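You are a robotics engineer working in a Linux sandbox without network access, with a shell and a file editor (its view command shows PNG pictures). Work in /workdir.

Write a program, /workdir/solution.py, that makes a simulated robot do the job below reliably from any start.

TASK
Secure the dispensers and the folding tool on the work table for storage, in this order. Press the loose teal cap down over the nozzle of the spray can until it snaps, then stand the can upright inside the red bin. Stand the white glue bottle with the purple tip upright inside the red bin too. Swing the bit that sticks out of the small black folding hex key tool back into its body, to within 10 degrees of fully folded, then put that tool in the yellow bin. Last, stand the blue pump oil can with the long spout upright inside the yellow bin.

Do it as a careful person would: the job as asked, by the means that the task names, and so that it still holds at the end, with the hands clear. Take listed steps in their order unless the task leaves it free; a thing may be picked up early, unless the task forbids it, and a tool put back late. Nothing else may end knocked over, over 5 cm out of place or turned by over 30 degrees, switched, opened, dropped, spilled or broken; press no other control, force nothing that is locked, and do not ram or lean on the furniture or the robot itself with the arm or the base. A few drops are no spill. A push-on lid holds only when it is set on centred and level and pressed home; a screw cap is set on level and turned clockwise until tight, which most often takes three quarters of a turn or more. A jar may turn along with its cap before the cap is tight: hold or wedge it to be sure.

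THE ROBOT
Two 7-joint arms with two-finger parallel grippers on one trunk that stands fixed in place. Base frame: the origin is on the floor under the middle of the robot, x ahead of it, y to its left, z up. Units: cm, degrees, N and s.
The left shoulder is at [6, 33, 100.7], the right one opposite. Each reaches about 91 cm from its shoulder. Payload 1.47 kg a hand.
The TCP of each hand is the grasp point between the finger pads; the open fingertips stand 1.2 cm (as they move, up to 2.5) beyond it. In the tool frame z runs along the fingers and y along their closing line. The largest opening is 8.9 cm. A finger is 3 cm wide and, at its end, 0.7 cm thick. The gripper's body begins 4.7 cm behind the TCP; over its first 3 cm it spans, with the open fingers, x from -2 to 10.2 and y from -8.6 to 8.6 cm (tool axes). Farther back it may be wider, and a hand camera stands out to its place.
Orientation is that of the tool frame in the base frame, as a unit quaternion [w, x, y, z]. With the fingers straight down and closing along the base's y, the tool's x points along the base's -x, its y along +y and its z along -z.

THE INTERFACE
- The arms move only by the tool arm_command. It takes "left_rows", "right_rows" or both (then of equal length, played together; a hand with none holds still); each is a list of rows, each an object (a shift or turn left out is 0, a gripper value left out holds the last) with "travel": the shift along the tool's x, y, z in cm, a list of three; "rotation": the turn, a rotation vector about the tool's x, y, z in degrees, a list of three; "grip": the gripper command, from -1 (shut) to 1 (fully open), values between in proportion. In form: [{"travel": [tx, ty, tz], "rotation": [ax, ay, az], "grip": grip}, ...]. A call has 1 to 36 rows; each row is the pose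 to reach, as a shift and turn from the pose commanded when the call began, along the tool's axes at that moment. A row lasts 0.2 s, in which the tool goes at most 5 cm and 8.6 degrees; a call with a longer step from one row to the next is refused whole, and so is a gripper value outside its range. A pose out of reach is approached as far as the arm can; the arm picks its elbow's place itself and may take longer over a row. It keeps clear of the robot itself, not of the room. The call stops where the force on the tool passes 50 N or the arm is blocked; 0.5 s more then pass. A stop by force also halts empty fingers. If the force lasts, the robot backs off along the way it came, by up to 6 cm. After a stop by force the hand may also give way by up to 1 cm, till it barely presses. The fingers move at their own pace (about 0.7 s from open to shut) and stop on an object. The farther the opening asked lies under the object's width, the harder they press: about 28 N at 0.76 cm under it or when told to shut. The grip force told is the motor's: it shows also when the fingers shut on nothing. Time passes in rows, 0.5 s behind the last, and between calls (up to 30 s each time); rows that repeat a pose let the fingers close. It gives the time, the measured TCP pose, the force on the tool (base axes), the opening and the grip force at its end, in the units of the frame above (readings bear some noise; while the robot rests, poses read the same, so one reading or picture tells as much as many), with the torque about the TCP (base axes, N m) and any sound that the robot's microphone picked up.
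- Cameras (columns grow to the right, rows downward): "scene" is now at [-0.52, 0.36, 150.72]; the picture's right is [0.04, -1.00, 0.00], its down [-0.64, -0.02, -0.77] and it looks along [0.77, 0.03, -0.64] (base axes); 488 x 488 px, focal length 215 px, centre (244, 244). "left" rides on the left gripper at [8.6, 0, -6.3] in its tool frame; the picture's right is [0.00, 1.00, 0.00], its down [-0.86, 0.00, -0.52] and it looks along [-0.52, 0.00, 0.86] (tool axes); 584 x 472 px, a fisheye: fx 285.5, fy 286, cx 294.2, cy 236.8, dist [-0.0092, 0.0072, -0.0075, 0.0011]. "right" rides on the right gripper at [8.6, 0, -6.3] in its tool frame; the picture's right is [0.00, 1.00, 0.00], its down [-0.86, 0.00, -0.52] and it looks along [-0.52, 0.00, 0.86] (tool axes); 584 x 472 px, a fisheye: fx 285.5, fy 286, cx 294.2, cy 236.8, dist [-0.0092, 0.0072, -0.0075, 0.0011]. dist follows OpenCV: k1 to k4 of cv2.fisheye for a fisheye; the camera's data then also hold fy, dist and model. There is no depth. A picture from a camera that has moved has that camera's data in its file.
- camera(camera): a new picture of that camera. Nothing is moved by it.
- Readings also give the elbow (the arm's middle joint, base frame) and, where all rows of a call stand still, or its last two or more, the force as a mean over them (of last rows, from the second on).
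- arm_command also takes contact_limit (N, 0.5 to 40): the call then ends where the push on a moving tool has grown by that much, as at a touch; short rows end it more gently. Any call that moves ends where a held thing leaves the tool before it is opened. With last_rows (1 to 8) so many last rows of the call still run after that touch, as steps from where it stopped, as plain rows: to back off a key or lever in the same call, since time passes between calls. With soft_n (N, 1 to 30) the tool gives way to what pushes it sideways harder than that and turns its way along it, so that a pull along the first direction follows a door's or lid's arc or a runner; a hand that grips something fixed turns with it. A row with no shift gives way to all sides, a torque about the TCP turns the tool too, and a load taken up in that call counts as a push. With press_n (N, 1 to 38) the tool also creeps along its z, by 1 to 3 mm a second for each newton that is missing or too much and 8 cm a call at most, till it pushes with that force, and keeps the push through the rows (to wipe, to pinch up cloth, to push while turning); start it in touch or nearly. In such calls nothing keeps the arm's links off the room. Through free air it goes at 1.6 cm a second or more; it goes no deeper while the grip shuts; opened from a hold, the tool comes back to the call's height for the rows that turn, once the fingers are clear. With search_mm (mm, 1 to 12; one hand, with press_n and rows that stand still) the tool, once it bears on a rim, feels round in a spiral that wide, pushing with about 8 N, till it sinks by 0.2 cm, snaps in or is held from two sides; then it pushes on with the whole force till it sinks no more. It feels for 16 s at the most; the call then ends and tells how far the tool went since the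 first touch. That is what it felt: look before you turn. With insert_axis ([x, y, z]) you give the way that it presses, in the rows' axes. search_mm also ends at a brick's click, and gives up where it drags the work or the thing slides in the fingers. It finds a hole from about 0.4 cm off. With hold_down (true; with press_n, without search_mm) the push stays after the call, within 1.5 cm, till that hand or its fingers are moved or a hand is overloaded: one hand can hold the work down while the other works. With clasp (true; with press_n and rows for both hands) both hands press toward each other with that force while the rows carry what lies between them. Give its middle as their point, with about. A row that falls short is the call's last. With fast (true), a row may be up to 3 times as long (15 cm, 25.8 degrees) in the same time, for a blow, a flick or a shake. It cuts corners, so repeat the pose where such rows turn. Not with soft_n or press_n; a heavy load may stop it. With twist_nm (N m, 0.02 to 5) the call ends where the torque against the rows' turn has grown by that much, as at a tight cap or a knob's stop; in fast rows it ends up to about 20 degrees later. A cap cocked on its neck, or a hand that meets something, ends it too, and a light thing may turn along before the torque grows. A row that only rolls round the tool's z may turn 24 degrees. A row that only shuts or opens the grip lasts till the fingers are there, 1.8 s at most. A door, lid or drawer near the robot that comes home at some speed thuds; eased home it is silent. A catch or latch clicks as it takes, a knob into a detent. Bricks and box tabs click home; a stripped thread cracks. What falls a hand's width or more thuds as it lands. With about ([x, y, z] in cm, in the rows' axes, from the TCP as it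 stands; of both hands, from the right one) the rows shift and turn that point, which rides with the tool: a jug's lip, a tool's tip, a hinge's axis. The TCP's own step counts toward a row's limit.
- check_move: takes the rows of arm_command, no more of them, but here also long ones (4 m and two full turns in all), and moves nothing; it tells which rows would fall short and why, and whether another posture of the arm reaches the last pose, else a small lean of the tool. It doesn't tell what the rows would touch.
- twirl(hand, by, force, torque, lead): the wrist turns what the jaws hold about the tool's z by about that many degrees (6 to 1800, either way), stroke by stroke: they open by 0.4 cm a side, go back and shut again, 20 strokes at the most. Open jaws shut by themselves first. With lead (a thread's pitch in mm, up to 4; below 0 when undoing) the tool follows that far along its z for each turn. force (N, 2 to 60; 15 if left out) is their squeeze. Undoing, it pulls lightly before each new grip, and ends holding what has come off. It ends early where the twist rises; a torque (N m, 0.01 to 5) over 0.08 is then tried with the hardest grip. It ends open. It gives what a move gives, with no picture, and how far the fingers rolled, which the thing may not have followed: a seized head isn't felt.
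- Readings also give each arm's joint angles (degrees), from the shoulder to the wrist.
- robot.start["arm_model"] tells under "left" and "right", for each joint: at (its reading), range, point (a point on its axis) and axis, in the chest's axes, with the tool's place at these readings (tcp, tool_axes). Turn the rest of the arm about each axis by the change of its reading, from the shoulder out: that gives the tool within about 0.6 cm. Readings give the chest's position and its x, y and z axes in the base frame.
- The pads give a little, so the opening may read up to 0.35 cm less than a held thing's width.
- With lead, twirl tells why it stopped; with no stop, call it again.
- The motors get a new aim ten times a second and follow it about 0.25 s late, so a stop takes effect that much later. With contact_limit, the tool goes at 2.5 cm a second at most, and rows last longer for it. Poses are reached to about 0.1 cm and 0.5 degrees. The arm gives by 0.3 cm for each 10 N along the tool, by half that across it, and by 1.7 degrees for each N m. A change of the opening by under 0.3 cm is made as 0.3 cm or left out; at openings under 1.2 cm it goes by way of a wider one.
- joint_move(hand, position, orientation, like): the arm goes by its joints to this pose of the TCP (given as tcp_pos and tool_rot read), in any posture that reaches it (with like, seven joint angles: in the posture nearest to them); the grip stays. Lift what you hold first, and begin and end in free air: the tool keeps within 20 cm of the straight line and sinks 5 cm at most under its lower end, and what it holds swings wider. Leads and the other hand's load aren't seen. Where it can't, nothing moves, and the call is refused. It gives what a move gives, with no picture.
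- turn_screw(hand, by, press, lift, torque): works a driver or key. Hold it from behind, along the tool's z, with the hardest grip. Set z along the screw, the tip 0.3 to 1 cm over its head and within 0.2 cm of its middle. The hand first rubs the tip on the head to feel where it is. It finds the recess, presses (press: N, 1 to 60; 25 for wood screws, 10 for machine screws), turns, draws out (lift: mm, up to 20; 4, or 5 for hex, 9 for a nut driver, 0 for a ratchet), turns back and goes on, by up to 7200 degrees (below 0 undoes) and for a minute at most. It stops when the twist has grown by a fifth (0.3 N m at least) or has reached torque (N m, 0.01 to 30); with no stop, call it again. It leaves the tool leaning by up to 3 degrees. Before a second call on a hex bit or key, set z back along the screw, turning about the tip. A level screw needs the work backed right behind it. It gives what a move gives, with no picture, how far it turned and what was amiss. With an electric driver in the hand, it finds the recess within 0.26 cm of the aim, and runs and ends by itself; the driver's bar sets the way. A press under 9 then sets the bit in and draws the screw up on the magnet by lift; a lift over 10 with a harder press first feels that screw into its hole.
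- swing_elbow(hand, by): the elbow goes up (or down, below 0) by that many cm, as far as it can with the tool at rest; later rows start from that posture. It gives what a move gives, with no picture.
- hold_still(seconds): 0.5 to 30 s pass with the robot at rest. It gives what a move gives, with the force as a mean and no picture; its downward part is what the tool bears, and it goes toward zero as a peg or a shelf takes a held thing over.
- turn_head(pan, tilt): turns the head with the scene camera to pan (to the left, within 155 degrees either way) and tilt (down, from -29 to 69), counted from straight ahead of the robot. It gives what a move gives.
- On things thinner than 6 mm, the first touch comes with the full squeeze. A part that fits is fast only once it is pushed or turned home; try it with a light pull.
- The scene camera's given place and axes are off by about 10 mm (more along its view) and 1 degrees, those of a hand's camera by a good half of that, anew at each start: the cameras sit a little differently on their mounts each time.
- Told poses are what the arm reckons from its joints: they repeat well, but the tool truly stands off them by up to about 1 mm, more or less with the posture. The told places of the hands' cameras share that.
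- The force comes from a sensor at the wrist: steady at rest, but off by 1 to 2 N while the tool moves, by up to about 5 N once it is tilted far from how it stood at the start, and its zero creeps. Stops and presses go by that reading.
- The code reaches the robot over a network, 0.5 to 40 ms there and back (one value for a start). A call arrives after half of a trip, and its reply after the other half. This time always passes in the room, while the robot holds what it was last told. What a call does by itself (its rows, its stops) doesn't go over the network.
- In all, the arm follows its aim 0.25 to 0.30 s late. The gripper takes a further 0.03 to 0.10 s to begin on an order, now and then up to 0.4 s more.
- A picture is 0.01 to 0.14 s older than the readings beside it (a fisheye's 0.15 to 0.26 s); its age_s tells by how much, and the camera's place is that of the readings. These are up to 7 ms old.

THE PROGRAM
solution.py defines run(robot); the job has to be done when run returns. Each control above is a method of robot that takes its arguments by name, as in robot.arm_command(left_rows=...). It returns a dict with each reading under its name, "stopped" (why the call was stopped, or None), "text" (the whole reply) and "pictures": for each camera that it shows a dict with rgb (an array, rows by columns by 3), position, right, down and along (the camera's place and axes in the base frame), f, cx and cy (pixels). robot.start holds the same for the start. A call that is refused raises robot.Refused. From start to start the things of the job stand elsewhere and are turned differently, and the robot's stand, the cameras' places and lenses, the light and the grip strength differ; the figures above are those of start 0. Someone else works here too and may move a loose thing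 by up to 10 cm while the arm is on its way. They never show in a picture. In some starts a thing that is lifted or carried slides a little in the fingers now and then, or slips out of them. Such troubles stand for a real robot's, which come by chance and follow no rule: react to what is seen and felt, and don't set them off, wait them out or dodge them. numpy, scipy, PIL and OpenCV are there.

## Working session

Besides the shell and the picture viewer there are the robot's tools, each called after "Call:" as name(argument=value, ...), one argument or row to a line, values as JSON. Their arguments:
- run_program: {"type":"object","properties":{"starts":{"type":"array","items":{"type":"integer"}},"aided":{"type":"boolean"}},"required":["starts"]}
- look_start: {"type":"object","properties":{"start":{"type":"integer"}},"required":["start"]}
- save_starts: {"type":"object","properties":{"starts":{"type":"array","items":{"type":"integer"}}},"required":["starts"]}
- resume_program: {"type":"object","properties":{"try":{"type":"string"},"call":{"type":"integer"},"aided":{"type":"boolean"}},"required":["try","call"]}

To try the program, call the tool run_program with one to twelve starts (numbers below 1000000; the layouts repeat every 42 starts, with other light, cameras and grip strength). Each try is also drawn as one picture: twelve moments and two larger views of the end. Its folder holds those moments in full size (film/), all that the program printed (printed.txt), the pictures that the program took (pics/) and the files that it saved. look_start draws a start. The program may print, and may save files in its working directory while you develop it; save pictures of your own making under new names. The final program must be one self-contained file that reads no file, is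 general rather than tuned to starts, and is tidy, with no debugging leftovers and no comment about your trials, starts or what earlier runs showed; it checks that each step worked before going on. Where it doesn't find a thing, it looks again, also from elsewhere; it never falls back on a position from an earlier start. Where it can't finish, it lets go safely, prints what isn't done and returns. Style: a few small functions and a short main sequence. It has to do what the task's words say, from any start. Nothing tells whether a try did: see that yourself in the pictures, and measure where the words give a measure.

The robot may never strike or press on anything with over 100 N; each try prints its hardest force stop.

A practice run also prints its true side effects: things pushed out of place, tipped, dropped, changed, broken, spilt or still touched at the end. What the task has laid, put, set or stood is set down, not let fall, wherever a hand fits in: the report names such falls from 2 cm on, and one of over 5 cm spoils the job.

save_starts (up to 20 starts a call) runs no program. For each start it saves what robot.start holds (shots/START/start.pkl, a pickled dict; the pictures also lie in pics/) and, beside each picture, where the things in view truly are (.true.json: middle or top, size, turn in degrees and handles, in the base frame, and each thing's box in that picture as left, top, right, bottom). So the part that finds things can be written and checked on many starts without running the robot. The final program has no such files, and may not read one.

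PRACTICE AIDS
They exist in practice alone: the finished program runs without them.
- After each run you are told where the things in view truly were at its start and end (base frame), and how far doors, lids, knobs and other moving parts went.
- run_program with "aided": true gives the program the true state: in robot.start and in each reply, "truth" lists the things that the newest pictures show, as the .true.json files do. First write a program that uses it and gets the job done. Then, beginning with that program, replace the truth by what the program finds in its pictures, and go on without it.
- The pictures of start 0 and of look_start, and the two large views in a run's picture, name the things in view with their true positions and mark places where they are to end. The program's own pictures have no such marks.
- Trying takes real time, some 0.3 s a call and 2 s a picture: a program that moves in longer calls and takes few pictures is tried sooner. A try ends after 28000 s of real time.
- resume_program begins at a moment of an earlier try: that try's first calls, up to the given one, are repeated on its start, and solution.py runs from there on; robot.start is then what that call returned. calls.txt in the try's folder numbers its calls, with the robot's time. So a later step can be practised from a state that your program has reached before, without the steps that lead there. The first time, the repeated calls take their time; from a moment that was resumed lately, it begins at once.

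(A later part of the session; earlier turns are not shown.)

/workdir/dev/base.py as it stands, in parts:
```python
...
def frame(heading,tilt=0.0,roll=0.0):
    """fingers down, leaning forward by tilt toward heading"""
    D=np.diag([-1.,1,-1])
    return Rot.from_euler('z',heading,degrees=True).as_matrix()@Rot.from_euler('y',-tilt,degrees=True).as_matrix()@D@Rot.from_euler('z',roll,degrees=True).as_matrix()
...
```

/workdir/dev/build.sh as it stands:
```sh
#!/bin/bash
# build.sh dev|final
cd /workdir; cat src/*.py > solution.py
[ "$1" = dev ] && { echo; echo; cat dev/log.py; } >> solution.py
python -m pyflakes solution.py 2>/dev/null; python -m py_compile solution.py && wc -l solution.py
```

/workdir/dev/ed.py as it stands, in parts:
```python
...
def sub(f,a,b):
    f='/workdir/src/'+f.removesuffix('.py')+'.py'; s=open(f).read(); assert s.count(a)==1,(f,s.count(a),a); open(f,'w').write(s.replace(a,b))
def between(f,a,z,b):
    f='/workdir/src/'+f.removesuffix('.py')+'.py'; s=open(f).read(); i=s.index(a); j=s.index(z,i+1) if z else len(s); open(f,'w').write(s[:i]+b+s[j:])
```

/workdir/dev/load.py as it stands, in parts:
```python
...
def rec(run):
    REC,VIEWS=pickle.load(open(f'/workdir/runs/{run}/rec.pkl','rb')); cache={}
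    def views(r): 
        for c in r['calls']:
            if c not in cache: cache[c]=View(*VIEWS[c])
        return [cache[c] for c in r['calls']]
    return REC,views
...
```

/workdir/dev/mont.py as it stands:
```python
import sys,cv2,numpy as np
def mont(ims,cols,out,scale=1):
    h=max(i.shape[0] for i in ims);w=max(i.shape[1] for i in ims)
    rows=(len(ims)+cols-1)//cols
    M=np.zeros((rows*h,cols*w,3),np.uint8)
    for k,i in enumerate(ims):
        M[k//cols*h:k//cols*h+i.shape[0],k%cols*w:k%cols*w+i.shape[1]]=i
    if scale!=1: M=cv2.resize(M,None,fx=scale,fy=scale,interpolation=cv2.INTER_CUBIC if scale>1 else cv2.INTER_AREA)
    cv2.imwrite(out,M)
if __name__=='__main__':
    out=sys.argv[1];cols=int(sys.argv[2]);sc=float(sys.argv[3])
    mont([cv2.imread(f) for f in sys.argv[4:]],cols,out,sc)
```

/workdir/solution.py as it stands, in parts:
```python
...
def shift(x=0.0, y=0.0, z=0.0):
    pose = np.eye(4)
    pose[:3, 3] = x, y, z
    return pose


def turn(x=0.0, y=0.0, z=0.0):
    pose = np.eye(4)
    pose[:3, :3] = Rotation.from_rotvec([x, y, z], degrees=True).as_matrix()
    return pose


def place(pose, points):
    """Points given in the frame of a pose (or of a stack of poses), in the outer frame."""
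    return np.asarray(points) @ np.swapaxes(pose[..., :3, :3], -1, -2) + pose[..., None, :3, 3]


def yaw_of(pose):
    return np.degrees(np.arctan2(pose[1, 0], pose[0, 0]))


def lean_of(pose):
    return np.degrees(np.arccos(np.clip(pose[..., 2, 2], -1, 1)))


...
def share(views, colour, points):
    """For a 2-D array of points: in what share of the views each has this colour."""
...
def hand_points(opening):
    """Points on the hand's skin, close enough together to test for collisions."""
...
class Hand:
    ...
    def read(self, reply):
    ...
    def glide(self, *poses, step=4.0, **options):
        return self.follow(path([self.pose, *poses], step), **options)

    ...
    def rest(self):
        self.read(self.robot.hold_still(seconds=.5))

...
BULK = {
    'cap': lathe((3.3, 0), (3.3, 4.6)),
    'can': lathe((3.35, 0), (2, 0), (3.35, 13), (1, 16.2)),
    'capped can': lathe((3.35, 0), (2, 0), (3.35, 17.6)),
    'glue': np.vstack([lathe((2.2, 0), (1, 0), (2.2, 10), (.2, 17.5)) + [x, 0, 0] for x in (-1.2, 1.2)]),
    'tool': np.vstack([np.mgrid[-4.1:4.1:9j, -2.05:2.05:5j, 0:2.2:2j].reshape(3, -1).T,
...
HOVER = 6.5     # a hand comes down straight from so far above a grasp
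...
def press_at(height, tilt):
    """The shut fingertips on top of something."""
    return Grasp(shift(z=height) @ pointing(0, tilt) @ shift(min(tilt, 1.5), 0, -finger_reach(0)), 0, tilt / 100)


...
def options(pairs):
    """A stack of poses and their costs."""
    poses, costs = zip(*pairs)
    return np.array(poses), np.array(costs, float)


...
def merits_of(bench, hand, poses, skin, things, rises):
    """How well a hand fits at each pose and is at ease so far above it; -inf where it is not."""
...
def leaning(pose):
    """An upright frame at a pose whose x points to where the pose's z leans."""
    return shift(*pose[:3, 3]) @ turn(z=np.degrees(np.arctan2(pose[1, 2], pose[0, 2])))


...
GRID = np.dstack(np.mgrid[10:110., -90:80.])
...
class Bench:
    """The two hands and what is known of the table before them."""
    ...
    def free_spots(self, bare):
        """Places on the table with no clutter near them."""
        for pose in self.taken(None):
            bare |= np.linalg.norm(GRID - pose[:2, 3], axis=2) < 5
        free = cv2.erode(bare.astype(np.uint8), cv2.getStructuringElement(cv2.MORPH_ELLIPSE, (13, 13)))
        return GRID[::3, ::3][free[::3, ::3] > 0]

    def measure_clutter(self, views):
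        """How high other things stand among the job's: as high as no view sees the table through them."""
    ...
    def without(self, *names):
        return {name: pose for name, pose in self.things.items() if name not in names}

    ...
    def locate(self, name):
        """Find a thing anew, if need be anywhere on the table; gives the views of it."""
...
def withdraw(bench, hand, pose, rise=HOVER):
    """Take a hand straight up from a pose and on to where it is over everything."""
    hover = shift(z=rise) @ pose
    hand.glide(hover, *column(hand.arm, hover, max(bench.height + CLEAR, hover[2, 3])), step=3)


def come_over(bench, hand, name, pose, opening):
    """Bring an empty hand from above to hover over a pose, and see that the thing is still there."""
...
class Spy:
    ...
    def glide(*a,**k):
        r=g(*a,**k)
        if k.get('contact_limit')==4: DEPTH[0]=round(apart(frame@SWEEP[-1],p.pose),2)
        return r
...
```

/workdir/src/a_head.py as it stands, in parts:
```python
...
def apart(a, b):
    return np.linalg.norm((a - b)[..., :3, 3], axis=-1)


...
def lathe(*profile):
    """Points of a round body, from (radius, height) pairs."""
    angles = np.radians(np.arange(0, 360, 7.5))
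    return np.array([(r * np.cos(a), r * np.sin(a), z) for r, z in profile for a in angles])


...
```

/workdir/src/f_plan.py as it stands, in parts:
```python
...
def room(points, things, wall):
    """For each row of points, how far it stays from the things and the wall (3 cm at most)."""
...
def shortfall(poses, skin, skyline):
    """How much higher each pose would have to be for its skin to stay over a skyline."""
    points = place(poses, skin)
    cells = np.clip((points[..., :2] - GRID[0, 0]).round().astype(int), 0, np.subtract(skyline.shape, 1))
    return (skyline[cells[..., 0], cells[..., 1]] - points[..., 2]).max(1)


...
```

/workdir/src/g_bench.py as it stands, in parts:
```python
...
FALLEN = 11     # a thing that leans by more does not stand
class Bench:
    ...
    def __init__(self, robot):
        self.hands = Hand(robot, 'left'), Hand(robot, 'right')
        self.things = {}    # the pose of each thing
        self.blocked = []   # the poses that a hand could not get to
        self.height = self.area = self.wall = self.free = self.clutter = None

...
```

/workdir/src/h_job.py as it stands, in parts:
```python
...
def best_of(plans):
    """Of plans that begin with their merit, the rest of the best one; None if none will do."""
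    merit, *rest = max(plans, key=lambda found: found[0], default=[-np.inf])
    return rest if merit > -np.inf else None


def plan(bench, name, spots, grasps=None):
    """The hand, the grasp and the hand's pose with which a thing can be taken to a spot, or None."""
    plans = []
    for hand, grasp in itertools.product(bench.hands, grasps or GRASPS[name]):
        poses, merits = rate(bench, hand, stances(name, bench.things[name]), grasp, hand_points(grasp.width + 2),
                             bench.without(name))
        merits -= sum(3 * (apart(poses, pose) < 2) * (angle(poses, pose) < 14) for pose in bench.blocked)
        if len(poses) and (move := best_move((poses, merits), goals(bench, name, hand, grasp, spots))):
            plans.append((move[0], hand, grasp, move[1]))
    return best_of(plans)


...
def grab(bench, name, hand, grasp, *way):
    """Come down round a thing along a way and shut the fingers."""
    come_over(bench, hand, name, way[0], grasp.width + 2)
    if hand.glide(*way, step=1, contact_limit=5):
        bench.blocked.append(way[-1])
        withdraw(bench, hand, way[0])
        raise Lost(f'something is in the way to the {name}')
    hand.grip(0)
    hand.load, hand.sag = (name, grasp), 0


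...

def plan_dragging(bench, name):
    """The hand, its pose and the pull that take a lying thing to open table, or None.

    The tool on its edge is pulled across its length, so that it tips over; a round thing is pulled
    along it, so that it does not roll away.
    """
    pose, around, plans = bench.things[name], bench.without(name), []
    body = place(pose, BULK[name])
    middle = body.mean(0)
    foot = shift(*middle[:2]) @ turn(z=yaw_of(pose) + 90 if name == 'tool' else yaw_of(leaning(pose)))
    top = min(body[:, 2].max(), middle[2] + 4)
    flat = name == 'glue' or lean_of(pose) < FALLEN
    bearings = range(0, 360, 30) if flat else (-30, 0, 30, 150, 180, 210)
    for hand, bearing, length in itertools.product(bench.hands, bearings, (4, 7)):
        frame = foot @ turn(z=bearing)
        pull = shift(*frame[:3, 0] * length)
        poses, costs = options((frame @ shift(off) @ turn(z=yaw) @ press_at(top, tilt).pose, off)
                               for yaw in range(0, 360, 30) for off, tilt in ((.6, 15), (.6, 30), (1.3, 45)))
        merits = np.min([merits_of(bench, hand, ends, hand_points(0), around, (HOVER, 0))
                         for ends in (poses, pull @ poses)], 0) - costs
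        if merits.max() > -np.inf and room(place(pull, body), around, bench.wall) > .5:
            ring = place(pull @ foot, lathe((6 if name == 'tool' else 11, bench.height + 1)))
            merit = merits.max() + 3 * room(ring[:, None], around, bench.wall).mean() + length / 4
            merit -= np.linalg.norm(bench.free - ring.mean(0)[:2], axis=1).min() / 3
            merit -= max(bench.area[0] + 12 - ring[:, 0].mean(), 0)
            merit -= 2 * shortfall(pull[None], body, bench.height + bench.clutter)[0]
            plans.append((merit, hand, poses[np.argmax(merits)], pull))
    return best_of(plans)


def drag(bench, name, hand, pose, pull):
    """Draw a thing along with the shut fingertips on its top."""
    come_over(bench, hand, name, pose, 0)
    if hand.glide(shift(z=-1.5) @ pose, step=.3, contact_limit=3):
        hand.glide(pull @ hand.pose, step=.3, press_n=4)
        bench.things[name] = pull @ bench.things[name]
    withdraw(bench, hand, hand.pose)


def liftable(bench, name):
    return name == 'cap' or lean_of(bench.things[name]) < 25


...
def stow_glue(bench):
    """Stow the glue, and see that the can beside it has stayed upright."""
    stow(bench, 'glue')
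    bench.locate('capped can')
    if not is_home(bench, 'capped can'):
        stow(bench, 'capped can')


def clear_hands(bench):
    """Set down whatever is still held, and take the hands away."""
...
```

```bash
cd /workdir; ls runs | tail -14; sed -n 1,200p runs/036_start50/log.txt | cut -c1-170 | grep -n -E 'glue' | head -70; cat dev/resume_tool.py; cat dev/load.py
```

```text
035_start18
035_start26
036_start44
036_start45
036_start46
036_start47
036_start49
036_start50
036_start51
036_start52
036_start53
036_start56
036_start57
036_start58
4:[43 50s]   see glue n10 q 0.81 [ 68.37 -27.41  71.6 ] face 0.29/0.29 yaw 154 tilt 0  err [ 0.07 -0.01] -0.9 ttilt 0
53:[131 184s]   see glue n2 q 0.76 [ 68.37 -27.39  71.6 ] face 0.54/0.54 yaw 156 tilt 0 moved 0.0 err [0.07 0.01] 0.6 ttilt 0
54:[131 184s]   see fallen glue n2 q 0.77 lean 1 ttilt 0 err [ 0.09 -0.05  0.18]
55:[131 184s] plan glue homes right grasp [2] gap 2.2 (1s)
56:[136 194s]   see glue n1 q 0.69 [ 68.47 -27.62  71.6 ] face 0.42/0.42 yaw 155 tilt 0 moved 0.3 err [ 0.17 -0.22] -0.3 ttilt 0
58:[138 199s]   hold glue r w 3.24 F [0.1 0.1 0.1] z -0.06
59:[139 200s]   hold glue r w 3.24 F [ 0.4  0.4 -3.3] z 2.79
61:[139 200s]   hold glue r w 3.24 F [ 0.4  0.4 -3.3] z 2.79
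64:[141 202s]   way glue rows 11 high 11 top 21 x 13/13/12 m 12
66:[142 204s]   hold glue r w 0.0 F [ 0.4  0.  -0.2] z 15.38
67:[143 205s]   let_go glue w 0.0 z 15.36 at [ 68.16 -25.13]
68:[145 207s] carry raised Lost('the glue is not in the fingers')
69:[145 207s] put_home raised Lost('the glue is not in the fingers')
71:[157 220s]   see glue n2 q 0.03 [ 67.89 -25.87  71.6 ] face 0.34/0.34 yaw -161 tilt 0 moved 0.8 err [-8.71 -1.57] 105.3 ttilt 90
72:[157 220s]   see fallen glue n2 q 0.74 lean 82 ttilt 90 err [ 0.78  0.03 -0.55]
73:[163 228s]   see glue n4 q 0.09 [ 70.25 -24.66  71.6 ] face 0.12/0.12 yaw -85 tilt 0 moved 1.5 err [-6.35 -0.36] -179.5 ttilt 90
74:[163 228s]   see fallen glue n4 q 0.71 lean 84 ttilt 90 err [ 0.61  0.03 -0.16]
78:[181 271s]   see glue n2 q 0.12 [ 83.58 -28.04  71.6 ] face 0.00/0.00 yaw -65 tilt 0 moved 11.4 err [ 5.98 -3.44] -159.7 ttilt 90
79:[181 271s]   see fallen glue n2 q 0.83 lean 89 ttilt 90 err [0.43 0.06 0.19]
80:[187 278s]   see glue n4 q 0.02 [ 69.5  -24.31  71.6 ] face -0.23/-0.23 yaw 59 tilt 0 moved 1.0 err [-8.1   0.29] -36.2 ttilt 90
81:[187 278s]   see fallen glue n4 q 0.73 lean 89 ttilt 90 err [0.45 0.01 0.12]
85:[205 315s]   see glue n2 q 0.04 [ 69.49 -32.13  71.6 ] face -0.21/-0.21 yaw 64 tilt 0 moved 0.6 err [-8.21 -8.03] -31.2 ttilt 90
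86:[205 315s]   see fallen glue n2 q 0.72 lean 92 ttilt 90 err [ 0.42 -0.05  0.19]
87:[211 323s]   see glue n4 q 0.02 [ 69.81 -24.51  71.6 ] face -0.22/-0.22 yaw 70 tilt 0 moved 0.7 err [-7.89 -0.41] -25.0 ttilt 90
88:[211 323s]   see fallen glue n4 q 0.69 lean 86 ttilt 90 err [ 0.49 -0.04  0.02]
92:[229 366s]   see glue n2 q 0.06 [ 68.94 -32.15  71.6 ] face 0.00/0.00 yaw 63 tilt 0 moved 1.3 err [-8.96 -8.05] -31.7 ttilt 90
93:[229 366s]   see fallen glue n2 q 0.75 lean 85 ttilt 90 err [0.42 0.04 0.1 ]
94:[235 374s]   see glue n4 q 0.03 [ 70.25 -23.03  71.6 ] face 0.00/0.00 yaw 180 tilt 0 moved 1.8 err [-7.65  1.07] 84.6 ttilt 90
95:[235 374s]   see fallen glue n4 q 0.71 lean 87 ttilt 90 err [0.42 0.03 0.04]
99:[253 414s]   see glue n2 q 0.07 [ 68.84 -32.13  71.6 ] face 0.18/0.18 yaw -127 tilt 0 moved 1.4 err [-9.06 -8.13] 140.1 ttilt 90
100:[253 414s]   see fallen glue n2 q 0.72 lean 84 ttilt 90 err [0.47 0.01 0.04]
101:[259 422s]   see glue n4 q 0.03 [ 70.25 -22.62  71.6 ] face 0.08/0.08 yaw -12 tilt 0 moved 1.9 err [-7.65  1.38] -104.5 ttilt 90
102:[259 422s]   see fallen glue n4 q 0.72 lean 85 ttilt 90 err [ 0.49  0.03 -0.01]
106:[277 461s]   see glue n2 q 0.06 [ 68.81 -32.04  71.6 ] face 0.01/0.01 yaw -123 tilt 0 moved 1.4 err [-9.19 -8.14] 144.5 ttilt 90
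107:[277 461s]   see fallen glue n2 q 0.74 lean 87 ttilt 90 err [ 0.39  0.04 -0.01]
108:[283 469s]   see glue n4 q 0.07 [ 81.54 -28.27  71.6 ] face -0.07/-0.07 yaw -114 tilt 0 moved 12.6 err [ 3.54 -4.37] 154.4 ttilt 90
109:[283 469s]   see fallen glue n4 q 0.71 lean 85 ttilt 90 err [ 0.48  0.08 -0.04]
113:[301 510s]   see glue n2 q 0.03 [ 69.07 -31.88  71.6 ] face 0.00/0.00 yaw -102 tilt 0 moved 1.2 err [-8.93 -8.18] 166.8 ttilt 90
114:[301 510s]   see fallen glue n2 q 0.70 lean 87 ttilt 90 err [ 0.41 -0.06  0.06]
115:[307 520s]   see glue n4 q 0.01 [ 69.93 -24.58  71.6 ] face -0.08/-0.08 yaw -84 tilt 0 moved 0.6 err [-8.07 -0.88] -174.8 ttilt 90
116:[307 520s]   see fallen glue n4 q 0.68 lean 84 ttilt 90 err [ 0.5  -0.04 -0.14]
120:[325 560s]   see glue n2 q 0.03 [ 69.08 -31.93  71.6 ] face 0.00/0.00 yaw -103 tilt 0 moved 1.3 err [-9.12 -8.53] 166.3 ttilt 90
121:[325 560s]   see fallen glue n2 q 0.71 lean 92 ttilt 90 err [ 0.41 -0.08  0.25]
122:[331 568s]   see glue n4 q 0.03 [ 70.18 -24.64  71.6 ] face -0.02/-0.02 yaw 103 tilt 0 moved 0.9 err [-8.02 -1.24] 11.6 ttilt 90
123:[331 568s]   see fallen glue n4 q 0.68 lean 85 ttilt 90 err [ 0.49 -0.01 -0.15]
127:[349 610s]   see glue n2 q 0.02 [ 70.05 -31.92  71.6 ] face 0.00/0.00 yaw 119 tilt 0 moved 1.3 err [-8.25 -8.52] 29.0 ttilt 90
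128:[349 610s]   see fallen glue n2 q 0.71 lean 84 ttilt 90 err [ 0.53  0.   -0.24]
129:[355 619s]   see glue n4 q 0.03 [ 70.66 -24.57  71.6 ] face 0.08/0.08 yaw -68 tilt 0 moved 1.4 err [-7.64 -1.17] -158.4 ttilt 90
130:[355 619s]   see fallen glue n4 q 0.70 lean 84 ttilt 90 err [ 0.56 -0.07 -0.3 ]
134:[373 657s]   see glue n2 q 0.03 [ 69.43 -32.04  71.6 ] face 0.00/0.00 yaw 86 tilt 0 moved 1.7 err [-9.07 -8.84] -3.6 ttilt 90
135:[373 657s]   see fallen glue n2 q 0.73 lean 83 ttilt 90 err [ 0.52  0.03 -0.61]
136:[379 666s]   see glue n4 q 0.03 [ 71.12 -24.59  71.6 ] face 0.16/0.16 yaw 118 tilt 0 moved 1.6 err [-7.38 -1.39] 28.4 ttilt 90
137:[379 666s]   see fallen glue n4 q 0.71 lean 83 ttilt 90 err [ 0.53 -0.   -0.48]
141:[397 705s]   see glue n2 q 0.17 [ 83.45 -22.07  71.6 ] face 0.38/0.38 yaw 31 tilt 0 moved 15.4 err [4.75 0.93] -60.9 ttilt 90
142:[397 705s]   see fallen glue n2 q 0.71 lean 84 ttilt 90 err [ 0.43  0.04 -0.35]
143:[403 714s]   see glue n4 q 0.03 [ 70.97 -24.58  71.6 ] face 0.03/0.03 yaw 115 tilt 0 moved 1.6 err [-7.73 -1.58] 23.2 ttilt 90
144:[403 714s]   see fallen glue n4 q 0.71 lean 84 ttilt 90 err [ 0.46 -0.01 -0.27]
148:[421 752s]   see glue n2 q 0.00 [ 71.24 -30.37  71.6 ] face 0.00/0.00 yaw -88 tilt 0 moved 0.6 err [-7.56 -7.47] 179.6 ttilt 90
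149:[421 752s]   see fallen glue n2 q 0.70 lean 84 ttilt 90 err [ 0.46  0.05 -0.22]
150:[427 760s]   see glue n4 q 0.03 [ 71.4  -24.59  71.6 ] face 0.10/0.10 yaw -60 tilt 0 moved 1.7 err [-7.4  -1.69] -151.7 ttilt 90
151:[427 760s]   see fallen glue n4 q 0.69 lean 84 ttilt 90 err [ 0.49  0.05 -0.22]
155:[445 797s]   see glue n2 q 0.16 [ 83.82 -21.53  71.6 ] face -0.23/-0.23 yaw 92 tilt 0 moved 15.6 err [4.92 1.17] -0.6 ttilt 90
156:[445 797s]   see fallen glue n2 q 0.69 lean 87 ttilt 90 err [ 0.4   0.03 -0.09]
157:[451 804s]   see glue n4 q 0.06 [ 72.37 -24.62  71.6 ] face 0.10/0.10 yaw -55 tilt 0 moved 2.3 err [-6.53 -1.92] -147.8 ttilt 90
158:[451 804s]   see fallen glue n4 q 0.69 lean 83 ttilt 90 err [ 0.51  0.01 -0.33]
162:[469 842s]   see glue n2 q 0.00 [ 71.18 -30.23  71.6 ] face 0.00/0.00 yaw -87 tilt 0 moved 0.0 err [-7.92 -7.53] -179.7 ttilt 90
163:[469 842s]   see fallen glue n2 q 0.71 lean 84 ttilt 90 err [ 0.5   0.01 -0.31]
164:[475 850s]   see glue n4 q 0.03 [ 71.6  -24.49  71.6 ] face 0.05/0.05 yaw -59 tilt 0 moved 1.6 err [-7.5  -1.79] -152.5 ttilt 90
165:[475 850s]   see fallen glue n4 q 0.73 lean 84 ttilt 90 err [ 0.56 -0.01 -0.37]

# experiment: from the tool on
def _run(robot):
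    b=Bench(robot); b.survey(); T=b.things
    del T['cap'],T['can']; T['capped can']=T['red bin']@shift(6.5,0,.4)
    try: stow_tool(b); stow(b,'oil can')
    except Trouble as e: print('trouble',e)
    clear_hands(b)
exec(open('/workdir/dev/x.py').read())
from mont import mont
def survey(s):
    S,AT=pickle.load(open(f'/workdir/runs/009_start{s}/S.pkl','rb')); T=truthpose(AT)
    V=[]
    for h in ('left','right'):
        vs=[View(x,np.zeros(6),8.9) for x in S if x['hand']==h]
        calibrate(vs); V+=vs
    return V,T
def rectify(v,P,xr,zr,res=.05):
    x,z=np.meshgrid(np.arange(*xr,res),np.arange(*zr,res)[::-1])
    pts=place(P,np.dstack([x,0*x,z]))
    im=(sample(v.rgb,v.project(pts))[...,::-1]*255).astype(np.uint8).copy()
    for k in range(int(xr[0]),int(xr[1])+1):
        if k%2==0: cv2.line(im,(int((k-xr[0])/res),0),(int((k-xr[0])/res),6 if k else 20),(255,255,255))
    for k in range(int(zr[0]),int(zr[1])+1):
        if k%2==0: cv2.line(im,(0,int((zr[1]-k)/res)),(6 if k else 20,int((zr[1]-k)/res)),(255,255,255))
    return im
def rec(run):
    REC,VIEWS=pickle.load(open(f'/workdir/runs/{run}/rec.pkl','rb')); cache={}
    def views(r): 
        for c in r['calls']:
            if c not in cache: cache[c]=View(*VIEWS[c])
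        return [cache[c] for c in r['calls']]
    return REC,views
def u8(x):
    x=np.clip(x,0,1)*255
    return (x[...,::-1] if x.ndim==3 else np.dstack([x]*3)).astype(np.uint8).copy()
```

View /workdir/runs/036_start50/film.png

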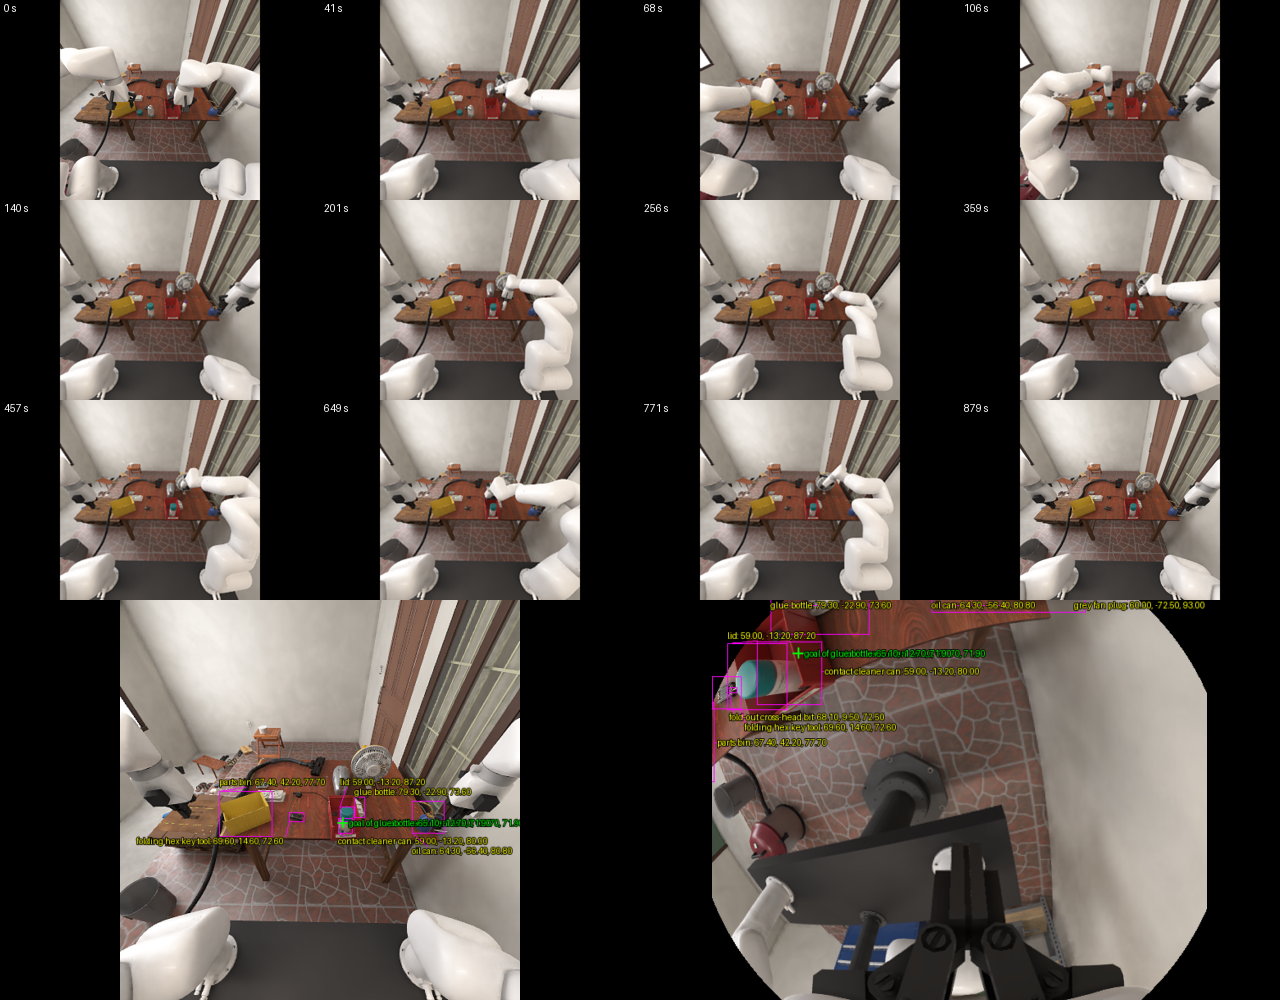

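```bash
cd /workdir; grep -E 'drag|righting' runs/036_start50/log.txt | cut -c1-150 | head -32; sed -n 140,185p runs/036_start50/calls.txt | cut -c1-200
```

```text
[163 228s] plan_righting None (4s)
[169 259s] drag right pull [ 3.98 -5.76] tilt 30 (0s)
[187 278s] plan_righting None (3s)
[193 305s] drag right pull [ 0.67 -6.97] tilt 30 (0s)
[211 323s] plan_righting None (4s)
[217 353s] drag right pull [ 0.72 -6.96] tilt 30 (0s)
[235 374s] plan_righting None (4s)
[241 403s] drag right pull [ 0.62 -6.97] tilt 30 (0s)
[259 422s] plan_righting None (3s)
[265 450s] drag right pull [ 0.4  -6.99] tilt 30 (0s)
[283 469s] plan_righting None (4s)
[289 499s] drag right pull [ 0.15 -7.  ] tilt 30 (0s)
[307 520s] plan_righting None (3s)
[313 548s] drag right pull [ 0.22 -7.  ] tilt 30 (0s)
[331 568s] plan_righting None (4s)
[337 598s] drag right pull [ 0.19 -7.  ] tilt 30 (0s)
[355 619s] plan_righting None (3s)
[361 646s] drag right pull [ 0.04 -7.  ] tilt 30 (0s)
[379 666s] plan_righting None (3s)
[385 693s] drag right pull [ 0.02 -7.  ] tilt 30 (0s)
[403 714s] plan_righting None (3s)
[409 742s] drag right pull [ 0.23 -7.  ] tilt 30 (0s)
[427 760s] plan_righting None (3s)
[433 786s] drag right pull [ 0.28 -6.99] tilt 30 (0s)
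[451 804s] plan_righting None (3s)
[457 830s] drag right pull [ 0.45 -6.99] tilt 30 (0s)
[475 850s] plan_righting None (3s)
[481 876s] drag right pull [ 0.35 -6.99] tilt 30 (0s)
140 201.5 s hold_still
141 201.5 s camera
142 203.6 s arm_command
143 204.6 s hold_still
144 205.7 s arm_command
145 207.0 s arm_command
146 210.9 s joint_move
147 211.9 s hold_still
148 211.9 s camera
149 213.2 s joint_move
150 214.2 s hold_still
151 214.2 s camera
152 215.7 s joint_move
153 216.8 s hold_still
154 216.8 s camera
155 218.8 s joint_move
156 219.8 s hold_still
157 219.8 s camera
158 224.5 s joint_move
159 225.5 s hold_still
160 225.5 s camera
161 227.0 s joint_move
162 228.0 s hold_still
163 228.0 s camera
164 242.5 s joint_move
165 243.6 s arm_command
166 245.5 s arm_command
167 251.1 s arm_command
168 256.4 s arm_command
169 259.4 s arm_command
170 261.9 s joint_move
171 262.9 s hold_still
172 262.9 s camera
173 264.1 s joint_move
174 265.2 s hold_still
175 265.2 s camera
176 267.6 s joint_move
177 268.6 s hold_still
178 268.6 s camera
179 269.9 s joint_move
180 270.9 s hold_still
181 270.9 s camera
182 274.6 s joint_move
183 275.6 s hold_still
184 275.6 s camera
185 277.1 s joint_move
```

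```bash
cd /workdir; cat > dev/mkstate.py <<'E'
# mkstate.py RUN : pickle the bench after the survey of a run, with the mounts
exec(open('/workdir/dev/load.py').read())
import sys
class R: start=pickle.load(open('/workdir/shots/1/start.pkl','rb'))
run=sys.argv[1]; b=Bench(R); REC,views=rec(run); r=REC[0]; b.height=H=r['height']; b.area=r['area']; b.wall=b.area[2]-7; b.things={r['name']:r['pose'] for r in REC[:7]}
V=views(r); x,y=GRID.transpose(2,0,1); b.clutter,b.free=b.measure_clutter(V),b.free_spots(share(V,'wood',np.dstack([x,y,0*x+H]))>.35)
upto=int(sys.argv[2])
for r in REC[7:]:
    if max(r['calls'])<=upto and 'pose' in r and r['q']>.5: b.things[r['name']]=r['pose']
pickle.dump(({k:v for k,v in vars(b).items() if k!='hands'},[V[0].mount,V[-1].mount]),open('/tmp/state.pkl','wb')); print({k:v[:3,3].round(1) for k,v in b.things.items()})
E
python dev/mkstate.py 036_start50 145
cat > dev/drag50.py <<'E'

# experiment: drags of the lying glue
def _pull(b,name,bearing,off,length,press,tilts=(15,30,45)):
    pose,around=b.things[name],b.without(name); body=place(pose,BULK[name]); middle=body.mean(0)
    foot=shift(*middle[:2])@turn(z=yaw_of(leaning(pose))); top=min(body[:,2].max(),middle[2]+4); frame=foot@turn(z=bearing); pull=shift(*frame[:3,0]*length); h=b.hands[1]
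    poses,costs=options((frame@shift(off)@turn(z=yaw)@press_at(top,tilt).pose,tilt/30) for yaw in range(0,360,30) for tilt in tilts)
    merits=np.min([merits_of(b,h,e,hand_points(0),around,(HOVER,0)) for e in (poses,pull@poses)],0)-costs
    if merits.max()==-np.inf: print('none',bearing,off); return
    P=poses[np.argmax(merits)]; h.rest(); t0=np.array(TRUTH['glue']['centre'])
    come_over(b,h,name,P,0)
    if h.glide(shift(z=-1.5)@P,step=.3,contact_limit=3):
        z=h.pose[2,3]-P[2,3]; h.glide(pull@h.pose,step=.3,press_n=press); print('  F',h.force,'dz',round(z,2),round(h.pose[2,3]-P[2,3],2)); b.things[name]=pull@b.things[name]
    withdraw(b,h,h.pose); b.locate(name); t1=np.array(TRUTH['glue']['centre'])
    print('bearing',bearing,'off',off,'press',press,'tilt',round(180-lean_of(P)),'asked',pull[:2,3],'got',t1-t0,'yaw',round(yaw_of(leaning(b.things[name]))))
def _run(robot):
    b=Bench(robot); S,M=pickle.load(open('/tmp/state.pkl','rb')); vars(b).update(S); T=b.things
    for h,m in zip(b.hands,M): h.mount=m
    del T['cap'],T['can']; T['capped can']=T['red bin']@shift(6.5,0,.4)
    b.locate('glue'); print(T['glue'])
    for a in ((-90,.6,4,9),(-90,-1,4,4),(90,0,3,9),(180,0,4,4),(180,0,4,9)):
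        _pull(b,'glue',*a)
E
dev/build.sh dev; cat dev/drag50.py >> solution.py
```

```text
1739 solution.pyTraceback (most recent call last):
  File "/workdir/dev/mkstate.py", line 10, in <module>
    pickle.dump(({k:v for k,v in vars(b).items() if k!='hands'},[V[0].mount,V[-1].mount]),open('/tmp/state.pkl','wb')); print({k:v[:3,3].round(1) for k,v in b.things.items()})
                                                                 ^^^^^^^^^^
AttributeError: 'View' object has no attribute 'mount'. Did you mean: 'remount'?
```

Call:
resume_program(
  try="036_start50",
  call=145,
  aided=true,
)

```text
start 50: the program crashed; ended at 207 s after 0 calls; force stops 0; side effects: glue tipped; picture: runs/037_start50/film.png
truly, at the start (base frame, cm): contact cleaner can middle [59.8, 9.8, 79.6], turned -176.0 degrees; parts bin top [65.1, -12.9, 71.9], turned -88.0 degrees; glue bottle middle [68.3, -27.4, 80.2], turned 155.0 degrees; folding hex key tool middle [69.6, 14.6, 72.6], turned 166.0 degrees; parts bin middle [67.4, 42.2, 77.7], turned -148.0 degrees; oil can middle [64.3, -56.4, 80.8], turned -104.0 degrees
truly, at the end (base frame, cm): contact cleaner can middle [59.0, -13.2, 80.0], turned -177.0 degrees; parts bin top [65.1, -12.7, 71.9], turned -87.0 degrees; glue bottle middle [76.6, -24.3, 73.6], turned 94.0 degrees; fold-out cross-head bit middle [68.1, 9.5, 72.5], turned to 178.0 degrees (shut 0.0, open 180.0); folding hex key tool middle [69.6, 14.6, 72.6], turned 166.0 degrees; parts bin middle [67.4, 42.2, 77.7], turned -148.0 degrees; oil can middle [64.3, -56.4, 80.8], turned -104.0 degrees; lid middle [59.0, -13.2, 87.2], turned 88.0 degrees; parts bin middle [65.1, -12.7, 77.7], turned -87.0 degrees; spare nozzle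 wheel middle [73.4, -14.5, 72.4], turned -87.0 degrees; spare nozzle wheel middle [72.5, -9.0, 72.4], turned -87.0 degrees; hand vacuum cord middle [87.6, -12.5, 72.1]; yellow desk fan middle [104.8, -35.1, 86.2], turned 90.0 degrees; fan rotor middle [106.4, -35.1, 87.0], turned to -0.0 degrees (shut 0.0, open 360.0); silver hand vacuum middle [98.4, -14.2, 79.7], turned 85.0 degrees
truly, parts that move: fan rotor turns from 0 (shut) to 360 (open) degrees: -0 at the start, -0 to -0 on the way, -0 at the end; fold-out cross-head bit turns from 0 (shut) to 180 (open) degrees: 178 at the start, 178 to 178 on the way, 178 at the end
Traceback (most recent call last):
  File "solution.py", line 1713, in run
    try: _run(Spy(robot))
         ~~~~^^^^^^^^^^^^
  File "solution.py", line 1755, in _run
    b=Bench(robot); S,M=pickle.load(open('/tmp/state.pkl','rb')); vars(b).update(S); T=b.things
                                    ~~~~^^^^^^^^^^^^^^^^^^^^^^^
FileNotFoundError: [Errno 2] No such file or directory: '/tmp/state.pkl'
```

```bash
cd /workdir; sed -i "s/\[V\[0\].mount,V\[-1\].mount\]/[VW[REC[0]['calls'][k]][1] for k in (0,-1)]/; s#/tmp/state.pkl#/workdir/dev/state.pkl#; s#^upto=#VW=pickle.load(open(f'/workdir/runs/{run}/rec.pkl','rb'))[1]; upto=#" dev/mkstate.py; python dev/mkstate.py 036_start50 145; python - <<'E'
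import pickle,numpy as np
S,M=pickle.load(open('/workdir/dev/state.pkl','rb')); print(M)
s=open('/workdir/dev/drag50.py').read().replace("pickle.load(open('/tmp/state.pkl','rb'))","pickle.loads(STATE)")
open('/workdir/dev/drag50.py','w').write(s)
E
cat > dev/withstate.sh <<'E'
#!/bin/bash
cd /workdir; dev/build.sh dev; python -c "print('\nSTATE=',repr(open('/workdir/dev/state.pkl','rb').read()))" >> solution.py; cat dev/$1 >> solution.py
E
chmod +x dev/withstate.sh; dev/withstate.sh drag50.py
```

```text
{'red bin': array([ 65.2, -13. ,  71.6]), 'yellow bin': array([67.3, 42.2, 71.6]), 'oil can': array([ 63.8, -59.4,  71.6]), 'glue': array([ 68.5, -27.6,  71.6]), 'cap': array([61.9, 23. , 71.6]), 'can': array([59.7,  9.8, 71.6]), 'tool': array([69.7, 14.7, 71.6]), 'capped can': array([ 59. , -13.3,  72. ])}
[array([-0.39869885,  0.57979462,  1.23200861, -0.08508147, -0.05748871,
        0.35090376]), array([-0.33577402, -0.16572684,  0.77806744, -0.10770281,  0.15222502,
        0.39657541])]
1739 solution.py
```

Call:
resume_program(
  try="036_start50",
  call=145,
  aided=true,
)

```text
start 50: the program ran to its end; ended at 406 s after 107 calls; force stops 0; side effects: glue tipped; picture: runs/038_start50/film.png
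truly, at the start (base frame, cm): contact cleaner can middle [59.8, 9.8, 79.6], turned -176.0 degrees; parts bin top [65.1, -12.9, 71.9], turned -88.0 degrees; glue bottle middle [68.3, -27.4, 80.2], turned 155.0 degrees; folding hex key tool middle [69.6, 14.6, 72.6], turned 166.0 degrees; parts bin middle [67.4, 42.2, 77.7], turned -148.0 degrees; oil can middle [64.3, -56.4, 80.8], turned -104.0 degrees
truly, at the end (base frame, cm): contact cleaner can middle [59.0, -13.2, 80.0], turned -177.0 degrees; parts bin top [65.1, -12.7, 71.9], turned -87.0 degrees; glue bottle middle [69.9, -27.9, 73.6], turned 106.0 degrees; fold-out cross-head bit middle [68.1, 9.5, 72.5], turned to 178.0 degrees (shut 0.0, open 180.0); folding hex key tool middle [69.6, 14.6, 72.6], turned 166.0 degrees; parts bin middle [67.4, 42.2, 77.7], turned -148.0 degrees; oil can middle [64.3, -56.4, 80.8], turned -104.0 degrees; parts bin top [67.4, 42.2, 71.9], turned -148.0 degrees; lid middle [59.0, -13.2, 87.2], turned 88.0 degrees; grey fan plug middle [60.0, -72.5, 93.0], turned -180.0 degrees; parts bin middle [65.1, -12.7, 77.7], turned -87.0 degrees; fan cord middle [80.8, -59.2, 74.9]; spare nozzle wheel middle [72.5, -9.0, 72.4], turned -87.0 degrees; yellow desk fan middle [104.8, -35.1, 86.2], turned 90.0 degrees
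truly, parts that move: fold-out cross-head bit turns from 0 (shut) to 180 (open) degrees: 178 at the start, 178 to 178 on the way, 178 at the end; fan rotor turns from 0 (shut) to 360 (open) degrees: -0 at the start, -0 to -0 on the way, -0 at the end; two millimetre hex key turns from 0 (shut) to 180 (open) degrees: 0 at the start, 0 to 0 on the way, 0 at the end; three millimetre hex key turns from 0 (shut) to 180 (open) degrees: 0 at the start, 0 to 0 on the way, 0 at the end; four millimetre hex key turns from 0 (shut) to 180 (open) degrees: 0 at the start, 0 to 0 on the way, 0 at the end; hand vacuum switch turns from -11 (shut) to 11 (open) degrees: -11 at the start, -11 to -11 on the way, -11 at the end; six millimetre hex key turns from 0 (shut) to 180 (open) degrees: 0 at the start, 0 to 0 on the way, 0 at the end; five millimetre hex key turns from 0 (shut) to 180 (open) degrees: 0 at the start, 0 to 0 on the way, 0 at the end
[[ -0.11  -0.16   0.98  68.76]
 [  0.98  -0.16   0.08 -25.08]
 [  0.15   0.97   0.17  71.36]
 [  0.     0.     0.     1.  ]]
  F [-0.6  0.5  7.6] dz 0.2 -0.58
bearing -90 off 0.6 press 9 tilt 15 asked [ 0.34 -3.99] got [0.2 0.  0. ] yaw 5
  F [0.2 2.1 8.2] dz -0.42 -0.41
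bearing -90 off -1 press 4 tilt 45 asked [ 0.36 -3.98] got [ 0.6 -3.1  0. ] yaw 12
  F [-1.2 -2.9  8.4] dz -0.18 -0.13
bearing 90 off 0 press 9 tilt 30 asked [-0.62  2.93] got [0.  1.6 0. ] yaw 16
  F [2.6 0.7 5.2] dz -0.13 -0.14
bearing 180 off 0 press 4 tilt 15 asked [-3.84 -1.12] got [-3.7 -1.1  0. ] yaw 17
  F [ 2.6  1.  10.4] dz -0.15 -0.13
bearing 180 off 0 press 9 tilt 15 asked [-3.83 -1.15] got [-3.8 -1.   0. ] yaw 16
```

```bash
cd /workdir; python - <<'E'
exec(open('dev/ed.py').read())
between('h_job.py','def plan_dragging','def liftable','''def plan_dragging(bench, name):
    """The hand, its pose and the pull that take a lying thing to open table, or None.

    The tool on its edge is pulled across its length, so that it tips over; a round thing is pulled
    along it, so that it does not roll away. On a curved top the fingers press behind the middle.
    """
    pose, around, plans = bench.things[name], bench.without(name), []
    body = place(pose, BULK[name])
    middle = body.mean(0)
    foot = shift(*middle[:2]) @ turn(z=yaw_of(pose) + 90 if name == 'tool' else yaw_of(leaning(pose)))
    top = min(body[:, 2].max(), middle[2] + 4)
    presses = ((.6, 15), (.6, 30), (1.3, 45)) if name == 'tool' else ((-1, 15), (-1, 30), (-1, 45))
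    flat = name == 'glue' or lean_of(pose) < FALLEN
    bearings = range(0, 360, 30) if flat else (-30, 0, 30, 150, 180, 210)
    for hand, bearing, length in itertools.product(bench.hands, bearings, (4, 7)):
        frame = foot @ turn(z=bearing)
        pull = shift(*frame[:3, 0] * length)
        poses, costs = options((frame @ shift(off) @ turn(z=yaw) @ press_at(top, tilt).pose, tilt / 40)
                               for yaw in range(0, 360, 30) for off, tilt in presses)
        merits = np.min([merits_of(bench, hand, ends, hand_points(0), around, (HOVER, 0))
                         for ends in (poses, pull @ poses)], 0) - costs
        if merits.max() > -np.inf and room(place(pull, body), around, bench.wall) > .5:
            best = poses[np.argmax(merits)]
            ring = place(pull @ foot, lathe((6 if name == 'tool' else 11, bench.height + 1)))
            merit = merits.max() + 3 * room(ring[:, None], around, bench.wall).mean() + length / 4
            merit -= np.linalg.norm(bench.free - ring.mean(0)[:2], axis=1).min() / 3
            merit -= max(bench.area[0] + 12 - ring[:, 0].mean(), 0)
            merit -= 2 * shortfall(pull[None], body, bench.height + bench.clutter)[0]
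            merit -= sum(2 * (apart(pull @ best, end) < 4) for end in bench.tried)
            plans.append((merit, hand, best, pull))
    return best_of(plans)


def drag(bench, name, hand, pose, pull):
    """Draw a thing along with the shut fingertips on its top."""
    come_over(bench, hand, name, pose, 0)
    bench.tried.append(pull @ pose)
    if hand.glide(shift(z=-1.5) @ pose, step=.3, contact_limit=3):
        hand.glide(pull @ hand.pose, step=.3, press_n=4)
        bench.things[name] = pull @ bench.things[name]
    withdraw(bench, hand, hand.pose)


''')
sub('h_job.py','for pose in bench.blocked)','for pose in bench.tried)')
sub('h_job.py','bench.blocked.append','bench.tried.append')
sub('g_bench.py',"self.blocked = []   # the poses that a hand could not get to","self.tried = []     # poses that a hand had better not aim for again")
E
cat > dev/res_glue.py <<'E'

def _run(robot):
    b=Bench(robot); S,M=pickle.loads(STATE); vars(b).update(S); T=b.things
    for h,m in zip(b.hands,M): h.mount=m
    del T['cap'],T['can']
    try: stow_glue(b)
    except Trouble as e: print('trouble',e)
    clear_hands(b)
E
dev/withstate.sh res_glue.py
```

```text
1743 solution.py
```

Call:
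resume_program(
  try="036_start50",
  call=145,
  aided=true,
)

```text
start 50: the program ran to its end; ended at 471 s after 151 calls; force stops 0; side effects: none; picture: runs/039_start50/film.png
truly, at the start (base frame, cm): contact cleaner can middle [59.8, 9.8, 79.6], turned -176.0 degrees; parts bin top [65.1, -12.9, 71.9], turned -88.0 degrees; glue bottle middle [68.3, -27.4, 80.2], turned 155.0 degrees; folding hex key tool middle [69.6, 14.6, 72.6], turned 166.0 degrees; parts bin middle [67.4, 42.2, 77.7], turned -148.0 degrees; oil can middle [64.3, -56.4, 80.8], turned -104.0 degrees
truly, at the end (base frame, cm): contact cleaner can middle [59.0, -13.2, 80.0], turned -177.0 degrees; parts bin top [65.1, -12.7, 71.9], turned -87.0 degrees; glue bottle middle [67.8, -14.7, 80.6], turned 93.0 degrees; fold-out cross-head bit middle [68.1, 9.5, 72.5], turned to 178.0 degrees (shut 0.0, open 180.0); folding hex key tool middle [69.6, 14.6, 72.6], turned 166.0 degrees; parts bin middle [67.4, 42.2, 77.7], turned -148.0 degrees; oil can middle [64.3, -56.4, 80.8], turned -104.0 degrees; parts bin top [67.4, 42.2, 71.9], turned -148.0 degrees; grey fan plug middle [60.0, -72.5, 93.0], turned -180.0 degrees; lid middle [59.0, -13.2, 87.2], turned 88.0 degrees
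truly, parts that move: fold-out cross-head bit turns from 0 (shut) to 180 (open) degrees: 178 at the start, 178 to 178 on the way, 178 at the end; fan rotor turns from 0 (shut) to 360 (open) degrees: -0 at the start, -0 to -0 on the way, -0 at the end; three millimetre hex key turns from 0 (shut) to 180 (open) degrees: 0 at the start, 0 to 0 on the way, 0 at the end; two millimetre hex key turns from 0 (shut) to 180 (open) degrees: 0 at the start, 0 to 0 on the way, 0 at the end; six millimetre hex key turns from 0 (shut) to 180 (open) degrees: 0 at the start, 0 to 0 on the way, 0 at the end; five millimetre hex key turns from 0 (shut) to 180 (open) degrees: 0 at the start, 0 to 0 on the way, 0 at the end; four millimetre hex key turns from 0 (shut) to 180 (open) degrees: 0 at the start, 0 to 0 on the way, 0 at the end; hand vacuum switch turns from -11 (shut) to 11 (open) degrees: -11 at the start, -11 to -11 on the way, -11 at the end
```

```bash
cd /workdir; grep -v -E 'see |hold|way' runs/039_start50/log.txt | cut -c1-150; dev/build.sh dev
```

```text
[18 227s] plan_righting None (2s)
[24 255s] drag right pull [ 4.02 -5.73] tilt 30 (0s)
[42 274s] plan_righting None (2s)
[48 300s] drag right pull [-3.07 -6.29] tilt 15 (0s)
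[66 320s] plan_righting glue right w 6.6 tilts [ 5. 13. 47.] slope -0 m 24 (2s)
[71 339s] grab r [ 77.83 -35.67  74.04] w 6.48 F [0.2 0.3 0. ] q [-2 65  0 55  0 56 -6] (0s)
[77 351s]   let_go glue w 6.44 z -0.48 at [ 69.08 -35.87]
[80 355s] stand_up  (0s)
[98 376s] plan_righting glue right w 3 tilts [ 1.  1. 45.] slope -0 m 25 (3s)
[103 396s] grab r [ 75.48 -42.88  75.06] w 2.92 F [ 0.6  0.2 -0.5] q [-8 63  0 55  0 61 44] (0s)
[109 410s]   let_go glue w 2.92 z 0.43 at [ 66.4  -31.31]
[112 414s] stand_up  (0s)
[124 425s] plan glue homes right grasp [0] gap 3.0 (1s)
[131 440s] grab r [ 66.61 -33.26  82.38] w 4.1 F [-0.2  0.1  0. ] q [-10  26   8 115  45  19 -76] (0s)
[132 441s] pick r [ 66.41 -33.33  85.14] w 4.1 F [-0.3 -0.1 -3.3] q [ -8  22   7 116  42  21 -72] (0s)
[132 441s] carry r [ 66.41 -33.33  85.14] w 4.1 F [-0.3 -0.1 -3.3] q [ -8  22   7 116  42  21 -72] (0s)
[135 447s] carry r [ 67.85 -15.89  85.45] w 4.1 F [ 0.2  0.1 -2.9] q [  -4   40   14   85   26   56 -100] (0s)
[136 450s]   let_go glue w 4.1 z 0.34 at [ 67.85 -15.81]
[138 453s] set_down True r [ 67.71 -15.88  98.5 ] w 5.15 F [ 0.2 -0.3 -0.3] q [ -5  33  15  75  23  72 -92] (0s)
[138 453s] put_home True (0s)
[151 471s] real 494
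1743 solution.py
```

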